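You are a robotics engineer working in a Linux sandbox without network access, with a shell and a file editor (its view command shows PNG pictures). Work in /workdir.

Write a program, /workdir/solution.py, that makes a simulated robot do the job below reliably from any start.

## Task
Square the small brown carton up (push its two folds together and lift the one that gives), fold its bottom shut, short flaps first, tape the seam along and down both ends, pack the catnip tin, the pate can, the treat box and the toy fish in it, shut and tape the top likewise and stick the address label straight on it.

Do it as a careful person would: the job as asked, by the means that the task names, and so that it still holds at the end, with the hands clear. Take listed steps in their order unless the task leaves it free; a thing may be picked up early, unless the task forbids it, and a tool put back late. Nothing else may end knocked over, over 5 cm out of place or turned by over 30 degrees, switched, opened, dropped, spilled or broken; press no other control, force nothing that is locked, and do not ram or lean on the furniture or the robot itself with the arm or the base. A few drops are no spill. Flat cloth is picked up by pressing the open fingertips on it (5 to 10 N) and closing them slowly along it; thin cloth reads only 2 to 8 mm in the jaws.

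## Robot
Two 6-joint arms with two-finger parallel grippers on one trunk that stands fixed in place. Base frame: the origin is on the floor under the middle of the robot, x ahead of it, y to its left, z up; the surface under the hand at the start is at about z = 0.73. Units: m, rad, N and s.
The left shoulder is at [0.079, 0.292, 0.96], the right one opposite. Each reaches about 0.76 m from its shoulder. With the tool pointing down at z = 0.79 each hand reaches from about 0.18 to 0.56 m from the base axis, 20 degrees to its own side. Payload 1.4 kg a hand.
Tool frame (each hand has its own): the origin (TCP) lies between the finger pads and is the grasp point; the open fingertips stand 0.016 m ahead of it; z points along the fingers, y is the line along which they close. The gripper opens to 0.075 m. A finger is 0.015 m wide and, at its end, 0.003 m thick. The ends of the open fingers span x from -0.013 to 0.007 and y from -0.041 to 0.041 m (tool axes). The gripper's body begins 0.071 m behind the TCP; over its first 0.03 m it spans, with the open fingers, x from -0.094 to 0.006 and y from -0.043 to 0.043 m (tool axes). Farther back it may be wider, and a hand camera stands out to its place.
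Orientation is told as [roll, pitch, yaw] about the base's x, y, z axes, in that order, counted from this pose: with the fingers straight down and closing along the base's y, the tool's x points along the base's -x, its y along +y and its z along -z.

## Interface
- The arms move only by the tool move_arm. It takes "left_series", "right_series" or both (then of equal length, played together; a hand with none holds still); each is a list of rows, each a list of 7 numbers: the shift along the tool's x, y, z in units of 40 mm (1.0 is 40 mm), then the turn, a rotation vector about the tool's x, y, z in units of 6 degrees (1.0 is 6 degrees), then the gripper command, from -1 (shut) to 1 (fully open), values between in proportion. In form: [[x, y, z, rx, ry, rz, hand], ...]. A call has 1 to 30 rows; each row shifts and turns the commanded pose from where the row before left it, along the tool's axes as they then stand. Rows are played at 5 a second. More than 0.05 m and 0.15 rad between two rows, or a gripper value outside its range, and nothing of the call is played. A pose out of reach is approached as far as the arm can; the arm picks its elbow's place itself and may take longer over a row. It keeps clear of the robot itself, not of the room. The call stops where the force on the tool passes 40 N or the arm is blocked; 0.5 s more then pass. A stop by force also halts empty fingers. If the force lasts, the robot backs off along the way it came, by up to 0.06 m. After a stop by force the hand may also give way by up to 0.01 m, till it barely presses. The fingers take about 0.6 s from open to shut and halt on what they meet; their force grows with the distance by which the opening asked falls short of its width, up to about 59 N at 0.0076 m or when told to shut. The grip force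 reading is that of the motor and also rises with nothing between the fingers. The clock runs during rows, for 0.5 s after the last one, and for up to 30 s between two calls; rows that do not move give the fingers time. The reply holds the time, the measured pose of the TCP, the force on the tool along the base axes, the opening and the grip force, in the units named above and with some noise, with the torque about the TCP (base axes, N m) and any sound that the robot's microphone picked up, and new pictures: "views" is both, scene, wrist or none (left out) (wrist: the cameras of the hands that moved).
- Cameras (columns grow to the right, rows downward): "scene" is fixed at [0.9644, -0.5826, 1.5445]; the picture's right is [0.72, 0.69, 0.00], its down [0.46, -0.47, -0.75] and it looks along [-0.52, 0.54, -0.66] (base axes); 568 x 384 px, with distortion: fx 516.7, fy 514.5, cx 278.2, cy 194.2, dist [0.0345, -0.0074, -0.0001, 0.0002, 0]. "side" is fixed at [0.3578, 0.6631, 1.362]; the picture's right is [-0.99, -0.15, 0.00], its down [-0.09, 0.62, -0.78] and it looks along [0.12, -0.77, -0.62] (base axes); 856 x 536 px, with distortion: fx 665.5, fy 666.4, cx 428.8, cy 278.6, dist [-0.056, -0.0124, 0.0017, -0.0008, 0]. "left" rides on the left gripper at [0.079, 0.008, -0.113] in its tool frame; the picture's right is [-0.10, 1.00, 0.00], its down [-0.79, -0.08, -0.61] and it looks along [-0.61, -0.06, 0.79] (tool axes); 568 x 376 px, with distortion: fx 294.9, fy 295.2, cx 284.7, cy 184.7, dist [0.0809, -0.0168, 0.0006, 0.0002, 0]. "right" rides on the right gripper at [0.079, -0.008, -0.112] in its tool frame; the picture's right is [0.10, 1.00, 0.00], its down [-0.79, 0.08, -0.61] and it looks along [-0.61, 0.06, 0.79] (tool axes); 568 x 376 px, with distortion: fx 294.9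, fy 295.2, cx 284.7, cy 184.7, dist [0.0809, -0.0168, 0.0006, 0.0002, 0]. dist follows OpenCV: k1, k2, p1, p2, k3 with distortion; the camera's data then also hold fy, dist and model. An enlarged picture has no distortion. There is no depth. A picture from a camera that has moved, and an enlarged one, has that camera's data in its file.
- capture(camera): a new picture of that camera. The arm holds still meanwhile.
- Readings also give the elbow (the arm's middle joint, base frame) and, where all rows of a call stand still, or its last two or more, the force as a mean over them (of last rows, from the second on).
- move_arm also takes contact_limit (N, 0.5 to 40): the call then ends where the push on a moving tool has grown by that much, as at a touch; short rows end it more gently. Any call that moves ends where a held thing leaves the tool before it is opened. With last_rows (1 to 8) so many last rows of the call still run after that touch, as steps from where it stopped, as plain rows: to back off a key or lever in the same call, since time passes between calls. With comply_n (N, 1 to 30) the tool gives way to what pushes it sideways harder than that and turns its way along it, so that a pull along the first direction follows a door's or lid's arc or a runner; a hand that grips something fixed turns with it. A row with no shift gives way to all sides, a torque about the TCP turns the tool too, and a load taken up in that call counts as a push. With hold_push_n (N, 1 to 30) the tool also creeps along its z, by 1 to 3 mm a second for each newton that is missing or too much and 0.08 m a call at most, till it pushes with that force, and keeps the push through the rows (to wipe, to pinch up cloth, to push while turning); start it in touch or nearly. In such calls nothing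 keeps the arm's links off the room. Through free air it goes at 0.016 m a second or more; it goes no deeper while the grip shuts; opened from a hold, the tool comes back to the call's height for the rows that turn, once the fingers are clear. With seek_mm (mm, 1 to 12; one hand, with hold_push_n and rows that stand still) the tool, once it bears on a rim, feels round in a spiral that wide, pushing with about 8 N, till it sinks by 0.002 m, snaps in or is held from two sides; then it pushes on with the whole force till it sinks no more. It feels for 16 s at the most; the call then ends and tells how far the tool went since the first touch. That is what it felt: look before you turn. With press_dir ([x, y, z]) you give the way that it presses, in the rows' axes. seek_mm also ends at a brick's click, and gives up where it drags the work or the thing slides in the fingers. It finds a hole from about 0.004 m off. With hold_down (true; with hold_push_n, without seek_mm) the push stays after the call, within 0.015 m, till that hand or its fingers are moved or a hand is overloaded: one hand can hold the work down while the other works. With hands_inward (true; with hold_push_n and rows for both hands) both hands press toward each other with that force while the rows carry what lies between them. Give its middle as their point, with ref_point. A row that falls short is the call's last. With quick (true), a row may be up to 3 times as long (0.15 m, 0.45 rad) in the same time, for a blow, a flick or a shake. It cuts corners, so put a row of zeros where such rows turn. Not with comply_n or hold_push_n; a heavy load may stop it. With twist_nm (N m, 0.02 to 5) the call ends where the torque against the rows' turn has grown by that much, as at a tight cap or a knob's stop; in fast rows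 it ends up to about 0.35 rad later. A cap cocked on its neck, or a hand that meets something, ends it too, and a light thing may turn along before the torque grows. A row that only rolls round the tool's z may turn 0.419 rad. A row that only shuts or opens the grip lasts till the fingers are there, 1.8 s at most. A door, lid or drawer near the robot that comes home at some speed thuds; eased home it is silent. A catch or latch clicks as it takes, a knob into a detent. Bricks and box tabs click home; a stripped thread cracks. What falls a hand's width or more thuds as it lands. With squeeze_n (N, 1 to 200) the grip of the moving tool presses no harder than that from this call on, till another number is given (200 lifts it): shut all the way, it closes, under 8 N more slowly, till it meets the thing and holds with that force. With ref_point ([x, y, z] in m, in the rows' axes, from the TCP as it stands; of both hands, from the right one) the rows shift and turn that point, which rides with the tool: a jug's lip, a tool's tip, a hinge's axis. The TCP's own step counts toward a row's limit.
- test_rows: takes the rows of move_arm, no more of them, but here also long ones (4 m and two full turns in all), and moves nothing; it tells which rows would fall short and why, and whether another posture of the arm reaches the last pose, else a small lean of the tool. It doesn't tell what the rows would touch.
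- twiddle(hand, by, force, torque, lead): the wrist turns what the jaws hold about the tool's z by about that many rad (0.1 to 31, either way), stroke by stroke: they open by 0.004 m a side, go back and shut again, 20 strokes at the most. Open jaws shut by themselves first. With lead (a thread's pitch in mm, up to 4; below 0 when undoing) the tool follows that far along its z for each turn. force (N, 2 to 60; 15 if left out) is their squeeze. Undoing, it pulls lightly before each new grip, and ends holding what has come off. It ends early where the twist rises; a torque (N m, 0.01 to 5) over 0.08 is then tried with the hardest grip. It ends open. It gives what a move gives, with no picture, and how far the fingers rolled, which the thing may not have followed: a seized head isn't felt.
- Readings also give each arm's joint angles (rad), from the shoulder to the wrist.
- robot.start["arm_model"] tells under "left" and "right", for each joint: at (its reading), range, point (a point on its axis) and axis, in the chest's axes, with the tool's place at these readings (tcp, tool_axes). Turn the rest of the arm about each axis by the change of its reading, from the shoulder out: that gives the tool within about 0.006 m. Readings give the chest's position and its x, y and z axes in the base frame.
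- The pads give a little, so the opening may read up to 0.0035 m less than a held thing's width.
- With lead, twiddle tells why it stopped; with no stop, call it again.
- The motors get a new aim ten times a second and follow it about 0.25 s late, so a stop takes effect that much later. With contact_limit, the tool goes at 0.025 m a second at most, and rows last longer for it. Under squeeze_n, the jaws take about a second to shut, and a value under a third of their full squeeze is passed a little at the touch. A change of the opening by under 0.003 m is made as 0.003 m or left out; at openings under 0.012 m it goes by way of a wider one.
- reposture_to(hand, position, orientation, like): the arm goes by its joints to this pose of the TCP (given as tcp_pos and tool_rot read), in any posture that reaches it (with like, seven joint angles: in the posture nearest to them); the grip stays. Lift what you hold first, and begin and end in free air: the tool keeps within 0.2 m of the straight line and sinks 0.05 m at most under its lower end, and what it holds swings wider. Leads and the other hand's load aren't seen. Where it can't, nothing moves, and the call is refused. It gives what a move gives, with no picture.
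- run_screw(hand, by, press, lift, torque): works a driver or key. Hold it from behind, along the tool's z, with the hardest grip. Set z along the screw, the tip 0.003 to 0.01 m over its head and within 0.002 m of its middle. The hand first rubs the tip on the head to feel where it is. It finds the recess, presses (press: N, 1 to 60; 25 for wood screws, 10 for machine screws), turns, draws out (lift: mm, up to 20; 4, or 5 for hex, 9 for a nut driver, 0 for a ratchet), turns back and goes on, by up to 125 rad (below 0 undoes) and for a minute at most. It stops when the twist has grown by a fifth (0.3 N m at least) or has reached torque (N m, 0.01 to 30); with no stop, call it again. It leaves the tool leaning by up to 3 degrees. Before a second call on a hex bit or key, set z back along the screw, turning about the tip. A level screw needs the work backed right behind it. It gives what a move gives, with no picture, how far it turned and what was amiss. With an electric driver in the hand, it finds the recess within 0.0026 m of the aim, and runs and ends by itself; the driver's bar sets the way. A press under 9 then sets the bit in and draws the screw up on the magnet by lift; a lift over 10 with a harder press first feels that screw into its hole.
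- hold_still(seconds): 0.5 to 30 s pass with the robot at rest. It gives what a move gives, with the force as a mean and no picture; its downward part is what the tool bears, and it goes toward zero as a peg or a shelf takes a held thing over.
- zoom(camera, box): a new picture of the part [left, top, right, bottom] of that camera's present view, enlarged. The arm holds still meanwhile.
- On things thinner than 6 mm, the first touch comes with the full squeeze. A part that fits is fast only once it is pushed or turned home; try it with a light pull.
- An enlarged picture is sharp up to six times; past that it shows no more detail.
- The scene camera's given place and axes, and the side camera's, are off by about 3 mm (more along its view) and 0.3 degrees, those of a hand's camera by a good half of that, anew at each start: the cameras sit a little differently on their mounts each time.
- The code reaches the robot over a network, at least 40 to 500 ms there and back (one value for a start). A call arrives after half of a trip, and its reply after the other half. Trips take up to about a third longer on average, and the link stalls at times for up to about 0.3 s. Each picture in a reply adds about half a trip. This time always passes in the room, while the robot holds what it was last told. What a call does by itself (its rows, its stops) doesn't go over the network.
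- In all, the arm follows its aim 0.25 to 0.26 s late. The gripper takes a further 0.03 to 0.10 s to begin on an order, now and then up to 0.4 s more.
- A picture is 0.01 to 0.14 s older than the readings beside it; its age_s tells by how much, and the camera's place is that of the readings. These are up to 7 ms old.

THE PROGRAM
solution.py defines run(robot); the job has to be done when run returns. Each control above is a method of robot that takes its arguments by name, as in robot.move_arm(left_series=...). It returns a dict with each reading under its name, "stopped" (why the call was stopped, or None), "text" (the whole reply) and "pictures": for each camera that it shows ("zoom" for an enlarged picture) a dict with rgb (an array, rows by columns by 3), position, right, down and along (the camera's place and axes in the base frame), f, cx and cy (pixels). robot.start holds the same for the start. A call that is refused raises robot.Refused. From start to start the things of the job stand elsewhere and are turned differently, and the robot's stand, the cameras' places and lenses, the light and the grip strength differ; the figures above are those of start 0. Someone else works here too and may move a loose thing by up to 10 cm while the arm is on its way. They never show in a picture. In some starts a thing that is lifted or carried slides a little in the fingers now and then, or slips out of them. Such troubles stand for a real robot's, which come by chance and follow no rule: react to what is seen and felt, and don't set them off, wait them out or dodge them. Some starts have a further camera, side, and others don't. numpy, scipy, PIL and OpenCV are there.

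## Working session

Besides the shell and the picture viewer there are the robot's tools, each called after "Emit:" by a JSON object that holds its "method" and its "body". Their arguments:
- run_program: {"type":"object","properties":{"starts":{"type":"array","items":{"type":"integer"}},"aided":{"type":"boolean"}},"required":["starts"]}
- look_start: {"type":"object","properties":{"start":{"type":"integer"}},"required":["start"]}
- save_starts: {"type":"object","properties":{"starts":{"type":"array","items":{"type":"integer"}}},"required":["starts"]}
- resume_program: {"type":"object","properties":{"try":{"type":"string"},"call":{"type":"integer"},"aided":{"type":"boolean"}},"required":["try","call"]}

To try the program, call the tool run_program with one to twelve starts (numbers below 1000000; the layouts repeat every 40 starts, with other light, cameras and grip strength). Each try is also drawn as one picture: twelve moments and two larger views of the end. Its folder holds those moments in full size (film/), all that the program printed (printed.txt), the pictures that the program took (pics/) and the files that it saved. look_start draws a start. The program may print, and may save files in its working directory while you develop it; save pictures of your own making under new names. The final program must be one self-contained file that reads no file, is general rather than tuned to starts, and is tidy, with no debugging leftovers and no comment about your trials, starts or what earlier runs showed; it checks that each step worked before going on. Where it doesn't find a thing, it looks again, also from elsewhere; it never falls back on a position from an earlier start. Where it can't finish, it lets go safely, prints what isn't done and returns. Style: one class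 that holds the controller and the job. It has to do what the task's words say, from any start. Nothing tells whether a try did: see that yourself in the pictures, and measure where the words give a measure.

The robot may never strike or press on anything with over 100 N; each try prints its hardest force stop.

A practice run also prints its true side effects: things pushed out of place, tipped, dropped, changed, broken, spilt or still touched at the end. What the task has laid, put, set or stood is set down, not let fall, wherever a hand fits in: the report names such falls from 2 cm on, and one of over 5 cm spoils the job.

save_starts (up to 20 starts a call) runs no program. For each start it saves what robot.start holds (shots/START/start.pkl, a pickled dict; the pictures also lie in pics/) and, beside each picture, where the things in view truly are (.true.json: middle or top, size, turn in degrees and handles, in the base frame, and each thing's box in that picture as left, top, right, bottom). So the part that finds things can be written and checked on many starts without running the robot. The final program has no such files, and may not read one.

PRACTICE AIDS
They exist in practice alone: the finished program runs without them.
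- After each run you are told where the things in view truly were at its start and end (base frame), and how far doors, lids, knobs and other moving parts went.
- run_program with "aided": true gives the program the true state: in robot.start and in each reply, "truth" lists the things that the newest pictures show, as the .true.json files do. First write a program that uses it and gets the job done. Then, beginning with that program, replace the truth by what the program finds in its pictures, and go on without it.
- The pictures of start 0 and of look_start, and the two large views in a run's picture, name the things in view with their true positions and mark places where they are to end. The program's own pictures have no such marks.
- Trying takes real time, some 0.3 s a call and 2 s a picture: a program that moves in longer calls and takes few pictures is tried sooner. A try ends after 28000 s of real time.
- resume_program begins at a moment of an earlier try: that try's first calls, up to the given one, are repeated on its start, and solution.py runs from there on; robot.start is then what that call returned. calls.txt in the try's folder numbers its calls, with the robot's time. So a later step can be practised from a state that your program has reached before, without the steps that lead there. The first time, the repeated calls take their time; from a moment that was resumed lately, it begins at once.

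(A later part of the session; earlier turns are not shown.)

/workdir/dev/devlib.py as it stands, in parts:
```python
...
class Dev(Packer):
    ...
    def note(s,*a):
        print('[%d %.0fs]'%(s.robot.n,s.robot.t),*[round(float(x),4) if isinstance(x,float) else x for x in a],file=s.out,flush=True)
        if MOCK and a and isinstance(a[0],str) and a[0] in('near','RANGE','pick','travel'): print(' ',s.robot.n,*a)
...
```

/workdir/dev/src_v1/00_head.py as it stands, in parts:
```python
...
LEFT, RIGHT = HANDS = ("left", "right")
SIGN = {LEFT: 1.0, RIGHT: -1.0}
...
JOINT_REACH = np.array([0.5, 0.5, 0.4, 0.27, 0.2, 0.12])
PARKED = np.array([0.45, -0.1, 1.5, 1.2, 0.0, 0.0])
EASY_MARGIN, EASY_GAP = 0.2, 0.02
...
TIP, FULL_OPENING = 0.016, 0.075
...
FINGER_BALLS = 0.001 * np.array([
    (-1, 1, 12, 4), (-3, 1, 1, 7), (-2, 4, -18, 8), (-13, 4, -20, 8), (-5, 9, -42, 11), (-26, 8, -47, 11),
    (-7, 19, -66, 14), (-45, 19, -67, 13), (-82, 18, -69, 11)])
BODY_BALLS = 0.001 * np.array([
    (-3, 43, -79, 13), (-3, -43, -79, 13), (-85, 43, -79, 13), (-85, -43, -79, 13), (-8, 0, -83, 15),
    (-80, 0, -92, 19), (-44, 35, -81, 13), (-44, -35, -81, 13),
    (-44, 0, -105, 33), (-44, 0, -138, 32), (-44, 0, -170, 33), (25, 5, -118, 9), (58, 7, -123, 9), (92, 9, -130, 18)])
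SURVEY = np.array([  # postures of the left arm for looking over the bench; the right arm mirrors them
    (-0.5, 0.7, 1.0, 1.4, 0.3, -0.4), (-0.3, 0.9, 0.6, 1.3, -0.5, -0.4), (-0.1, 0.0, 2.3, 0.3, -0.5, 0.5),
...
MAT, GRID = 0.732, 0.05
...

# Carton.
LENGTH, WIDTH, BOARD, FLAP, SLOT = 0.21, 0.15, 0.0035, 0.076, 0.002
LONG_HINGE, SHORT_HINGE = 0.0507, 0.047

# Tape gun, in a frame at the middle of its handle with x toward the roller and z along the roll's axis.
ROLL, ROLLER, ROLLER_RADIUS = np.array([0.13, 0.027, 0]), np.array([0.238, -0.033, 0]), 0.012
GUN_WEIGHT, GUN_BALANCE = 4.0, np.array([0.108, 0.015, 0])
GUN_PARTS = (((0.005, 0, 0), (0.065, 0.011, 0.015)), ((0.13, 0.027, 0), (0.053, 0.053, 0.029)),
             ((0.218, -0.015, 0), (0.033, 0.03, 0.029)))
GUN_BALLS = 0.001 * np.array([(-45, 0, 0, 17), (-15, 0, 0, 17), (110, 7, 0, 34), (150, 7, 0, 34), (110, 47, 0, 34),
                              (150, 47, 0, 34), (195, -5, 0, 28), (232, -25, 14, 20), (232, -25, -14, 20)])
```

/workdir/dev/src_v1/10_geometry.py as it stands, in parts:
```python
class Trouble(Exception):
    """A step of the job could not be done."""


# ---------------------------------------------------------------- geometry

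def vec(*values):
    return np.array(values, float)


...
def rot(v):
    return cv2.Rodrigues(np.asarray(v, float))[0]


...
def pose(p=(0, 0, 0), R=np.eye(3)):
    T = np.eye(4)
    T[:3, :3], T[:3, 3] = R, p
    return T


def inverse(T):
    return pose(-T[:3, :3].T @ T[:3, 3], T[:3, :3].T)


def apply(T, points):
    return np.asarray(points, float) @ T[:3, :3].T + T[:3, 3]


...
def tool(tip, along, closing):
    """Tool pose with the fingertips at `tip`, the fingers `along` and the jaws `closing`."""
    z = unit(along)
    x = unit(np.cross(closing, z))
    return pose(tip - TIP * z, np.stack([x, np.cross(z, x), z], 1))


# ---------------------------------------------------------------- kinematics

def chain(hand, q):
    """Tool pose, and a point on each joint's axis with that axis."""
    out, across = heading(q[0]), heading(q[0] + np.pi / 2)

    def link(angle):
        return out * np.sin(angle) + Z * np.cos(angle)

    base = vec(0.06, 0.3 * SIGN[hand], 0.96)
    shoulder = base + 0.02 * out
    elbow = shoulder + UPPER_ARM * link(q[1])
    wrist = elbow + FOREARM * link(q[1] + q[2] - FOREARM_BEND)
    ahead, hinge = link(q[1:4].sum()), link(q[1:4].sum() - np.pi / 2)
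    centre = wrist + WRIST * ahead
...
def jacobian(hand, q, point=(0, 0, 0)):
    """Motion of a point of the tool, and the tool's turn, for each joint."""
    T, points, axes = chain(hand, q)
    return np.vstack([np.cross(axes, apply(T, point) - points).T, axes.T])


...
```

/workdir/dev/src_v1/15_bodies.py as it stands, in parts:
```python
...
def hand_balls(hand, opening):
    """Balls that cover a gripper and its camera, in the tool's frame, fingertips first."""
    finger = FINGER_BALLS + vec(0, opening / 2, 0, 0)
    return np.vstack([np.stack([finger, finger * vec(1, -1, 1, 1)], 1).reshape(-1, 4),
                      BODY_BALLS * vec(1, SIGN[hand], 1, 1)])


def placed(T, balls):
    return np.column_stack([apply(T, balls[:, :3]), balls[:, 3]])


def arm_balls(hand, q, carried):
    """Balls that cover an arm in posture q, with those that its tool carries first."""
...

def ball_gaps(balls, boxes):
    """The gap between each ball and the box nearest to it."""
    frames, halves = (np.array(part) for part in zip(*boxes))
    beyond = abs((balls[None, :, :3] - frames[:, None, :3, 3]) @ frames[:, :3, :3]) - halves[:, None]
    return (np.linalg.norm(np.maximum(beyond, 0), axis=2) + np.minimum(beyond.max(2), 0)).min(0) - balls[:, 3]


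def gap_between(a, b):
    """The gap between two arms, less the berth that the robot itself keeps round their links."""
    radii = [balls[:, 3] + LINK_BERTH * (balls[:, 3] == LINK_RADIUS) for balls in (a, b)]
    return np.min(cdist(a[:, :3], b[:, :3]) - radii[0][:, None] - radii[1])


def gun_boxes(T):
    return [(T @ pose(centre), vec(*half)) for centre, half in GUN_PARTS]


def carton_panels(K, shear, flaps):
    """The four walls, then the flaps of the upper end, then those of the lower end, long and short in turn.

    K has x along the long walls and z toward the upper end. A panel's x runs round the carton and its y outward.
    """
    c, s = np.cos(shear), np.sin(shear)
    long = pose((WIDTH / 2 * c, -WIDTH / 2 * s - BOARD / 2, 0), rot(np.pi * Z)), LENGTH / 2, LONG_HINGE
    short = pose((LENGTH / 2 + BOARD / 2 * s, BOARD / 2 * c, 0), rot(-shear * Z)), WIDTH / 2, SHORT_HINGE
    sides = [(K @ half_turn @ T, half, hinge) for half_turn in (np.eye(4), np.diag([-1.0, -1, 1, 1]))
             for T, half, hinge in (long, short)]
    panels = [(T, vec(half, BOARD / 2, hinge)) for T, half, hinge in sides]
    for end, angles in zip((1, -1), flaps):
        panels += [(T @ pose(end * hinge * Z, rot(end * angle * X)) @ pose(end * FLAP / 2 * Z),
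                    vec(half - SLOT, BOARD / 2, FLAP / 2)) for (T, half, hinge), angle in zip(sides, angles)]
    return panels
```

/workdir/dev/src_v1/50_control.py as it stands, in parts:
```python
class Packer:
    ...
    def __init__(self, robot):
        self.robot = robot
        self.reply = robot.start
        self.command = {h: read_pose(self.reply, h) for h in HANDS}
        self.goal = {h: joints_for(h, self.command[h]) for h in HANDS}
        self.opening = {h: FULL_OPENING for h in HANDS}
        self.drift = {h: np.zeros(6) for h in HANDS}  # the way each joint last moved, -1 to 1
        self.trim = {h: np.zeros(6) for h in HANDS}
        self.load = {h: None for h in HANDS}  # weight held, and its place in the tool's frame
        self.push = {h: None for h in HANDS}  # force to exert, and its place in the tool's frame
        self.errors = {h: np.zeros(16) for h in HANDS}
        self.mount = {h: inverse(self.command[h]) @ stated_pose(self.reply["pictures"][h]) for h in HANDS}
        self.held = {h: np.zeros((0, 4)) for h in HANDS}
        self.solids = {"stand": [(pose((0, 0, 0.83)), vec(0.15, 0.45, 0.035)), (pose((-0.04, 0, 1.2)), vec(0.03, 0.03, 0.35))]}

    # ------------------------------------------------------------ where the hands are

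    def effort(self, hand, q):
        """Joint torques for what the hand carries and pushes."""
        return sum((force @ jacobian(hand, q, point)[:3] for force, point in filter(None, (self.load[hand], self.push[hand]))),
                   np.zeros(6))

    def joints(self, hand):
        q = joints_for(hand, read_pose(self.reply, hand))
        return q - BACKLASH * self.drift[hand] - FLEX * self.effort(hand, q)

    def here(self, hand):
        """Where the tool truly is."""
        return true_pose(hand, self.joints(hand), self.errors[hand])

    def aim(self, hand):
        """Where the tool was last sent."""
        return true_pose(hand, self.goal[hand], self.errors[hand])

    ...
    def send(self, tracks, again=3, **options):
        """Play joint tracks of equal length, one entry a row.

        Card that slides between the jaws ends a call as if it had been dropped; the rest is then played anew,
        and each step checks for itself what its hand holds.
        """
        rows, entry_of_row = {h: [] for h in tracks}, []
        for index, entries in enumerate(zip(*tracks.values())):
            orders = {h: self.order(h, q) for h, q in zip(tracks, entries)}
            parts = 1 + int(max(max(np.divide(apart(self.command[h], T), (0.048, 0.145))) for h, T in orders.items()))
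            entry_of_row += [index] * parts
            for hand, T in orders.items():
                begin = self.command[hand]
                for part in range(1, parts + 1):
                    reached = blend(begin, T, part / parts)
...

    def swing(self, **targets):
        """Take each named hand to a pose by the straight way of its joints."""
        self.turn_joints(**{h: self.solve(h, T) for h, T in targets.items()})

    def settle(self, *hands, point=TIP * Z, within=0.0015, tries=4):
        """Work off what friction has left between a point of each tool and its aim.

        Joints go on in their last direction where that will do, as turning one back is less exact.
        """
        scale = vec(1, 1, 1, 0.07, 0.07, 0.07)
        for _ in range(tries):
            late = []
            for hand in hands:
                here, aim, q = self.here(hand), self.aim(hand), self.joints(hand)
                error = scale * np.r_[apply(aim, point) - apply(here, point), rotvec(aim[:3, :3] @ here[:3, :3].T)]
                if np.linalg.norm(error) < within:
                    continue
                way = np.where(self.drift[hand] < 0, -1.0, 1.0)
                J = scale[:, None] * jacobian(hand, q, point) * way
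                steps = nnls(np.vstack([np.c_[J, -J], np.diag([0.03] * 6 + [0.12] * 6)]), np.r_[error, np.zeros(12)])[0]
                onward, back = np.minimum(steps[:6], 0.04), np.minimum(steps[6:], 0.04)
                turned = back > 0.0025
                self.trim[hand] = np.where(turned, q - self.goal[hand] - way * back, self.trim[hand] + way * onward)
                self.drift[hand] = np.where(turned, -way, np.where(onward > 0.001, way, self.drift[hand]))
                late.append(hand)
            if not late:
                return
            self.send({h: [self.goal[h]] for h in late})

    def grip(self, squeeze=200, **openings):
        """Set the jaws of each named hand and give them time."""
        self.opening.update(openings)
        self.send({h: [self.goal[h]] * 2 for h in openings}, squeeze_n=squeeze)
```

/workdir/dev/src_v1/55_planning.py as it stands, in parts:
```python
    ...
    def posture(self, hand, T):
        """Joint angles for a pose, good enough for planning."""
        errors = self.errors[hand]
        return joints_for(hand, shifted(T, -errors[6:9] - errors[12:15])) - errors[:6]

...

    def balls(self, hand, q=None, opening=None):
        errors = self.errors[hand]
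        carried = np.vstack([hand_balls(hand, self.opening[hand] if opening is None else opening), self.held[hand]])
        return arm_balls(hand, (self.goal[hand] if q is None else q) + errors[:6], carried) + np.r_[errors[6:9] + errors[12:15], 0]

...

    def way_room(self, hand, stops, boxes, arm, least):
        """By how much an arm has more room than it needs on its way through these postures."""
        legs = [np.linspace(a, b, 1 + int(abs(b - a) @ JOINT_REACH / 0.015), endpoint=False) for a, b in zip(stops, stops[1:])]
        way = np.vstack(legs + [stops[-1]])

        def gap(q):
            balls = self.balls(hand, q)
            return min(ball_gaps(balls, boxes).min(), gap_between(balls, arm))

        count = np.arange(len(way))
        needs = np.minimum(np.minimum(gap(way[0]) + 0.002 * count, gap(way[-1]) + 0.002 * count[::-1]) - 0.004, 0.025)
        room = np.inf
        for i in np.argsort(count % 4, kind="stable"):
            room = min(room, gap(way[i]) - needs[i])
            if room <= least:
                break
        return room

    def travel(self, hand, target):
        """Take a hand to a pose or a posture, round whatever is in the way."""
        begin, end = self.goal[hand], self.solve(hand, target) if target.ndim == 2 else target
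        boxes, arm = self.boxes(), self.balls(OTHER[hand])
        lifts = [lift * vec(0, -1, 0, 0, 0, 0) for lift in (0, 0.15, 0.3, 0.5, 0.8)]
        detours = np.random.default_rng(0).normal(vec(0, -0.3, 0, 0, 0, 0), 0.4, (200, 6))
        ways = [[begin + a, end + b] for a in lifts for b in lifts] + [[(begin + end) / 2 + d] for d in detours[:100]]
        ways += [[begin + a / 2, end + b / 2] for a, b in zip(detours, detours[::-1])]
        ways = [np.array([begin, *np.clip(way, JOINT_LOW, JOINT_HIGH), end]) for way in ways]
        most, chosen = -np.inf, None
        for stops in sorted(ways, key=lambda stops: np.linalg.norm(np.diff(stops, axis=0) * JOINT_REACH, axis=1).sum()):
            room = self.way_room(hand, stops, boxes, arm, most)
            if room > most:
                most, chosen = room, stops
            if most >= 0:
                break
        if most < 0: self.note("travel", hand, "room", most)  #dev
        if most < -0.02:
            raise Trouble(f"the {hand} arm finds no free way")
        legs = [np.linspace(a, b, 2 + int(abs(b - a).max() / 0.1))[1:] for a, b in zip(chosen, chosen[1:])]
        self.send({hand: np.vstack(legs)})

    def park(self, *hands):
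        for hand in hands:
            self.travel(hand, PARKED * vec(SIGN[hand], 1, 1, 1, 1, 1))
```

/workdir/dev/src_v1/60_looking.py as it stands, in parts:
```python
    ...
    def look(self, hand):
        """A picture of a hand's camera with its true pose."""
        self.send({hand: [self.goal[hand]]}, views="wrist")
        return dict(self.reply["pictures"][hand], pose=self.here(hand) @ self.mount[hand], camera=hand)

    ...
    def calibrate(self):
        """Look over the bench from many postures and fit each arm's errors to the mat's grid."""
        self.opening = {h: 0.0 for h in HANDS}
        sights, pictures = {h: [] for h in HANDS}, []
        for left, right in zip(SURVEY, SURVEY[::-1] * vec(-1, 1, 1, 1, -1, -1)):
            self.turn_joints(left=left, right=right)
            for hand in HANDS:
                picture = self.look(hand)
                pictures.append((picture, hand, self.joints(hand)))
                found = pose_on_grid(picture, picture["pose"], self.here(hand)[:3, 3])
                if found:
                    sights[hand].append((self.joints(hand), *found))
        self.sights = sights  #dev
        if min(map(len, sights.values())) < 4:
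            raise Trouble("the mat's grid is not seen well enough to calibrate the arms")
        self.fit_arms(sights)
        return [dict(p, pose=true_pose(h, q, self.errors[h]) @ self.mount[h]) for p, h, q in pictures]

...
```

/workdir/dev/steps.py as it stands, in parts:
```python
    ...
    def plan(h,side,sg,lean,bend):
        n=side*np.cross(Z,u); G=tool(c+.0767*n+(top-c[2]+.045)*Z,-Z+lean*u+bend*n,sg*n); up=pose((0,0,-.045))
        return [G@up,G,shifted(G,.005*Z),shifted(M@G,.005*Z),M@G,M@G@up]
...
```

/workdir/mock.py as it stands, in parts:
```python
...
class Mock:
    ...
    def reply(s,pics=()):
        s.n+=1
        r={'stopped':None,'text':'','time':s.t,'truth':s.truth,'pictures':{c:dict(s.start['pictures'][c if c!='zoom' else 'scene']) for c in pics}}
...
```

View /workdir/pics/m.png

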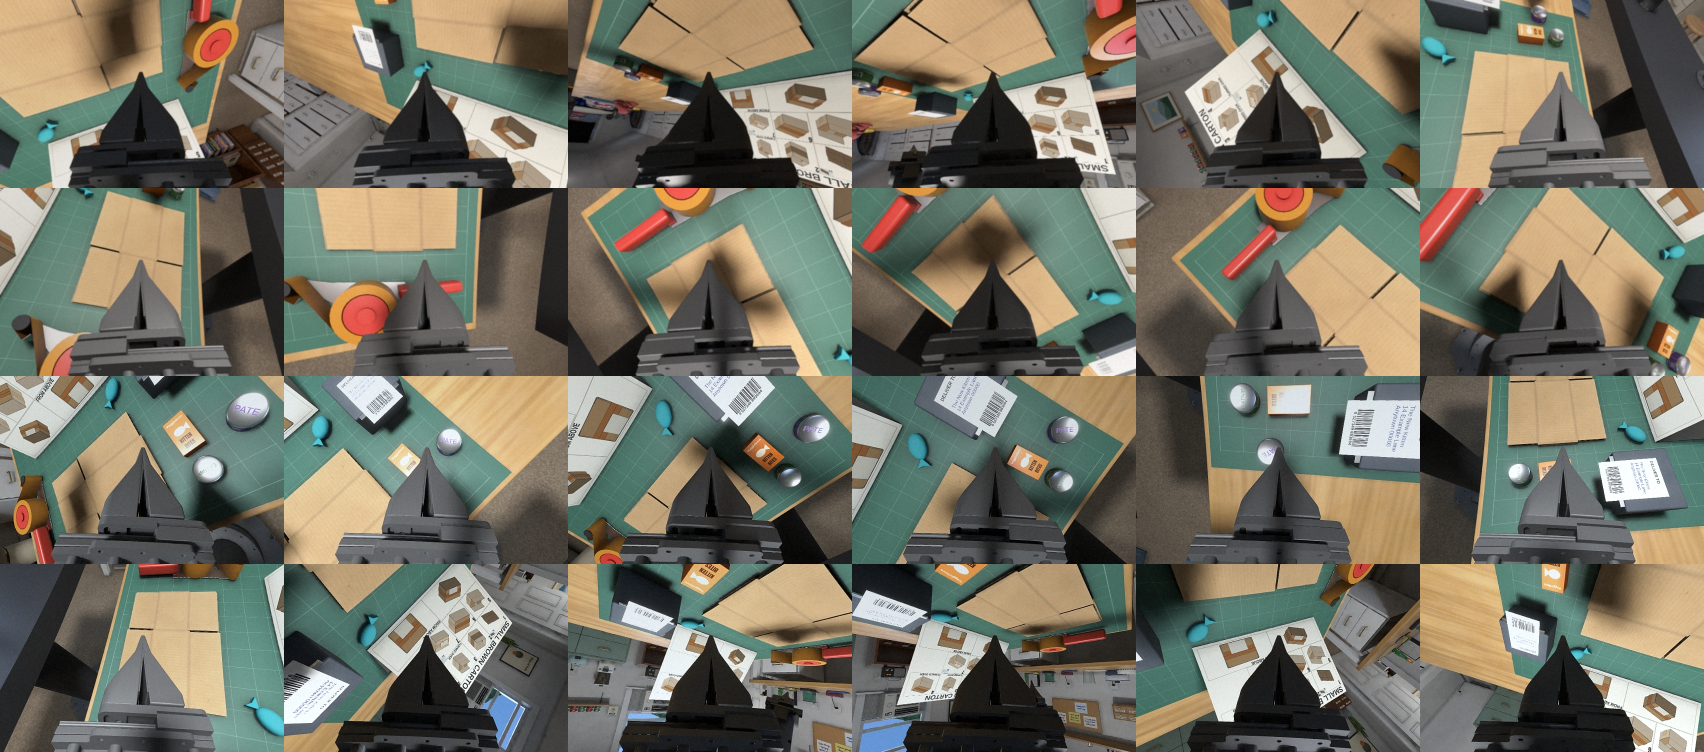

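```bash
cd /workdir && python3 - <<'EOF'
import re
def sub(f,a,b,n=1):
    s=open(f).read(); assert s.count(a)>=1,(f,a); open(f,'w').write(s.replace(a,b) if n==0 else s.replace(a,b,n))
f='src/00_head.py'
sub(f,"PARKED = np.array([0.45, -0.1, 1.5, 1.2, 0.0, 0.0])","MIRROR = {LEFT: np.ones(6), RIGHT: np.array([-1.0, 1, 1, 1, -1, -1])}\nPARKED = np.array([-0.1, -0.45, 1.75, 1.25, -0.3, 1.7])  # out of the way, with the camera on the work")
s=open(f).read(); s=s[:s.index("# Carton.")]+'''# Carton.
CARTON = "carton"
LENGTH, WIDTH, BOARD, FLAP, SLOT = 0.21, 0.15, 0.0035, 0.076, 0.002
LONG_HINGE, SHORT_HINGE = 0.0507, 0.047
SQUARE = np.pi / 2

# Goods, each in a frame at the middle of its foot with x along its length.
TIN, CAN, BOX, FISH = "catnip tin", "pate can", "treat box", "toy fish"
SIZE = {TIN: (0.048, 0.048, 0.036), CAN: (0.053, 0.053, 0.03), BOX: (0.075, 0.045, 0.032), FISH: (0.074, 0.034, 0.022)}
# Their places along and across the carton leave the short flaps room to be creased; last is the tool's tilt there.
STOWAGE = {BOX: (-0.019, -0.027, 0.24), FISH: (0.062, -0.027, 0.48), TIN: (-0.027, 0.036, 0.29), CAN: (0.029, 0.036, 0.29)}
SOFT_SQUEEZE = 10

# Tape gun, in a frame at the middle of its handle with x toward the roller and z along the roll's axis.
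GUN = "tape gun"
ROLL, ROLLER, ROLLER_RADIUS = np.array([0.13, 0.027, 0]), np.array([0.238, -0.033, 0]), 0.012
GUN_BALANCE, GUN_HEIGHT, HANDLE = np.array([0.108, 0.015, 0]), 0.029, 0.022
GUN_BALLS = 0.001 * np.array([(-45, 0, 0, 17), (-15, 0, 0, 17), (110, 7, 0, 34), (150, 7, 0, 34), (110, 47, 0, 34),
                              (150, 47, 0, 34), (195, -5, 0, 28), (232, -25, 14, 20), (232, -25, -14, 20)])

LABEL, FEEDER, CARD = "address label", "label feeder", "instruction card"
WEIGHT = {TIN: 0.3, CAN: 0.8, BOX: 0.4, FISH: 0.1, GUN: 4.0, LABEL: 0.0}
PARTS = {  # boxes that cover a thing: middle and half size
    **{name: [((0, 0, size[2] / 2), np.divide(size, 2))] for name, size in SIZE.items()},
    GUN: [((0.005, 0, 0), (0.065, 0.011, 0.015)), (ROLL, (0.053, 0.053, 0.029)), ((0.218, -0.015, 0), (0.033, 0.03, 0.029))],
    LABEL: [((0, 0, 0), (0.057, 0.038, 0.001))],
    FEEDER: [((0, 0, 0.037), (0.059, 0.06, 0.037))],
    CARD: [((0.015 + 0.03 * step, 0, 0.03 + 0.06 * step), (0.015, 0.21, 0.03)) for step in range(4)]}
'''
open(f,'w').write(s)
f='src/10_geometry.py'
sub(f,"def inverse(T):",'''def level(x, y, z, yaw):
    return pose((x, y, z), rot(yaw * Z))


def yaw_of(T):
    return np.arctan2(T[1, 0], T[0, 0])


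def inverse(T):''')
sub(f,'''np.cross(z, x), z], 1))
''','''np.cross(z, x), z], 1))


def pad_on(hand, point, across, tilt, lean, opening):
    """Tool pose with the end of the outer finger's pad on `point`, for two hands that face each other.

    `across` runs from the right hand to the left. The fingers `tilt` toward the other hand and `lean` ahead.
    """
    along = -SIGN[hand] * across * np.sin(tilt) - rot(-lean * across) @ Z * np.cos(tilt)
    return tool(point, along, across) @ pose((0.002, -SIGN[hand] * opening / 2, 0))


def grasp_on(name, yaw, tilt=0.0, lean=0.0):
    """Tool pose in the frame of one of the goods. The camera is toward `yaw`; `tilt` raises it."""
    R = rot(yaw * Z) @ rot(lean * X) @ rot(-tilt * Y) @ rot(np.pi * X)
    return pose(max(SIZE[name][2] - 0.014, 0.011) * Z, R) @ pose((0.002, 0, -0.008))
''')
f='src/15_bodies.py'
s=open(f).read()
s=s[:s.index("def ball_gaps")]+'''def ball_gaps(balls, boxes):
    """The gaps from each of the stacked boxes to each ball."""
    frames, halves = boxes
    beyond = abs((balls[None, :, :3] - frames[:, None, :3, 3]) @ frames[:, :3, :3]) - halves[:, None]
    return np.linalg.norm(np.maximum(beyond, 0), axis=2) + np.minimum(beyond.max(2), 0) - balls[:, 3]


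def stacked(boxes):
    return [np.array(part) for part in zip(*boxes)]


def outline(length, width, height):
    """Points round a level rectangle, as balls of no size."""
    x, y = (np.linspace(-size / 2, size / 2, 2 + int(size / 0.025)) for size in (length, width))
    return np.array([(a, b, height, 0) for a in x for b in y if abs(a) == length / 2 or abs(b) == width / 2])


'''+s[s.index("def gap_between"):s.index("def gun_boxes")]+'''def carton_panels(K, shear, flaps):
    """The four walls, then the flaps of the end that is worked on, then the other flaps; long and short in turn.

    K has x along the long walls and z toward the end that is worked on. A panel's y points out of the carton.
    """
    c, s = np.cos(shear), np.sin(shear)
    long = level(-WIDTH / 2 * c, -WIDTH / 2 * s - BOARD / 2, 0, np.pi), LENGTH / 2, LONG_HINGE
    short = level(LENGTH / 2 + BOARD / 2 * s, -BOARD / 2 * c, 0, np.pi + shear), WIDTH / 2, SHORT_HINGE
'''+s[s.index("    sides = ["):]
open(f,'w').write(s)
f='src/50_control.py'
s=open(f).read()
s=s.replace('''        self.load = {h: None for h in HANDS}  # weight held, and its place in the tool's frame
        self.push = {h: None for h in HANDS}  # force to exert, and its place in the tool's frame
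''','''        self.push = {}  # by hand: a force to exert, and its place in the tool's frame
        self.carried = {}  # by hand: a thing's name, and the tool's pose in that thing's frame
''')
s=s.replace(s[s.index("        self.held = {h"):s.index("    # ------------------------------------------------------------ where")],'''        self.things = {}
        self.solids = {"table": [(pose((0.7, 0, MAT - 0.02)), vec(0.55, 1, 0.02))],
                       "stand": [(pose((0, 0, 0.83)), vec(0.15, 0.45, 0.035)), (pose((-0.04, 0, 1.2)), vec(0.03, 0.03, 0.35))]}
        self.front, self.side = 0.15, 0.6  # the mat's near and left edges
        self.shear, self.flaps = 0.035, np.zeros((2, 4))
        self.carton_seen = False

''')
s=s.replace(s[s.index("        return sum((force @ jac"):s.index("    def joints(self")],'''        forces = [self.push[hand]] if hand in self.push else []
        if hand in self.carried:
            name, grasp = self.carried[hand]
            forces.append((WEIGHT[name] * Z, apply(inverse(grasp), GUN_BALANCE * (name == GUN))))
        return sum((force @ jacobian(hand, q, point)[:3] for force, point in forces), np.zeros(6))

''')
s=s.replace('''        rows, entry_of_row = {h''','''        self.carton_seen = False
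        rows, entry_of_row = {h''')
s=s.replace(s[s.index("    def swing"):s.index("    def settle")],'''    def stay(self, *hands, rows=1, **options):
        """Give the hands time, and their present push and opening."""
        self.send({h: [self.goal[h]] * rows for h in hands}, **options)

''')
s=s.replace("self.send({h: [self.goal[h]] for h in late})","self.stay(*late)").replace("self.send({h: [self.goal[h]] * 2 for h in openings}, squeeze_n=squeeze)","self.stay(*openings, rows=2, squeeze_n=squeeze)")
s+='''
    def jaws(self, hand):
        return self.reply[hand + "_opening"]

    def lag(self, hand):
        """From where the fingertips are to where they were sent."""
        return apply(self.aim(hand), TIP * Z) - apply(self.here(hand), TIP * Z)
'''
open(f,'w').write(s)
f='src/55_planning.py'
s=open(f).read()
s=s[:s.index("    def balls(")]+'''    def held_balls(self, hand):
        if hand not in self.carried:
            return np.zeros((0, 4))
        name, grasp = self.carried[hand]
        if name == GUN:
            return placed(inverse(grasp), GUN_BALLS)
        middle, half = PARTS[name][0]
        return placed(inverse(grasp), outline(2 * half[0], 2 * half[1], middle[2] - half[2]))

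    def balls(self, hand, q=None):
        errors = self.errors[hand]
        carried = np.vstack([hand_balls(hand, self.opening[hand]), self.held_balls(hand)])
        balls = arm_balls(hand, (self.goal[hand] if q is None else q) + errors[:6], carried)
        return balls + np.r_[errors[6:9] + errors[12:15], 0]

    def boxes(self, *but):
        """Everything that is in the way, the table first."""
        return stacked([box for name, boxes in self.solids.items() if name not in but for box in boxes])

    def ease(self, hand, poses, boxes, arms=(), least=-np.inf):
        """1 where the joints and the arm have all the room they need in these poses, under 0 where they have none.

        The fingertips and what they hold may touch the table. The reckoning is cut short once it is under `least`.
        """
        postures = [self.posture(hand, T) for T in poses]
        ease = min(1, min(map(joint_margin, postures)) / EASY_MARGIN)
        for q in postures:
            if ease <= least:
                break
            balls = self.balls(hand, q)
            gaps = ball_gaps(balls, boxes)
            gaps[0, :12] += np.repeat((1, 0.018, 0.008), 4)
            gaps[0, HAND_BALLS:-LINK_BALLS] = 1
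            ease = min(ease, min([gaps.min()] + [gap_between(balls, arm) for arm in arms]) / EASY_GAP)
        return ease

    @staticmethod
    def best(rate, *choices, enough=0.97):
        """The best rating and the picks that give it, one from each list; the first that are good `enough` will do."""
        top, chosen = -np.inf, None
        for picks in itertools.product(*choices):
            rating = rate(top + 0.02, *picks)
            if rating > top + 0.02:
                top, chosen = rating, picks
            if top >= enough:
                break
        return top, chosen

    def pick(self, hand, plan, *choices, but=(), arms=(), enough=0.97):
        """The choices for which `plan` gives the easiest poses."""
        boxes = self.boxes(*but)
        ease, picks = self.best(lambda least, *p: self.ease(hand, plan(*p), boxes, arms, least), *choices, enough=enough)
        self.note("pick", hand, round(ease, 2), picks)  #dev
        require(ease >= 0, f"the {hand} arm has no room for its next move")
        return picks

'''+s[s.index("    def way_room"):]
s=s.replace('''            self.travel(hand, PARKED * vec(SIGN[hand], 1, 1, 1, 1, 1))''','''            if not np.allclose(self.goal[hand], PARKED * MIRROR[hand]):
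                self.travel(hand, PARKED * MIRROR[hand])''').replace('''        if most < -0.02:
            raise Trouble(f"the {hand} arm finds no free way")''','''        require(most > -0.02, f"the {hand} arm finds no free way")''')
open(f,'w').write(s)
sub('src/00_head.py',"SURVEY =","HAND_BALLS, LINK_BALLS = 2 * len(FINGER_BALLS) + len(BODY_BALLS), 13\nSURVEY =")
sub('src/10_geometry.py','''could not be done."""
''','''could not be done."""


def require(condition, complaint):
    if not condition:
        raise Trouble(complaint)
''')
sub('src/60_looking.py',"SURVEY[::-1] * vec(-1, 1, 1, 1, -1, -1)","SURVEY[::-1] * MIRROR[RIGHT]")
sub('src/60_looking.py','self.send({hand: [self.goal[hand]]}, views="wrist")','self.stay(hand, views="wrist")')
EOF
cat > ed.py <<'EOF'
"""from ed import *: sub(file, old, new), cut(file, from_text, to_text, new)"""
import glob
def F(f): return f if '/' in f else glob.glob('/workdir/src/%s*.py'%f)[0]
def sub(f,a,b,all=False):
    f=F(f); s=open(f).read(); assert s.count(a)==1 or (all and a in s),(f,s.count(a),a); open(f,'w').write(s.replace(a,b))
def cut(f,a,b,new):
    f=F(f); s=open(f).read(); i=s.index(a); j=s.index(b,i+1) if b else len(s); open(f,'w').write(s[:i]+new+s[j:])
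EOF
```

```text
(no output)
```

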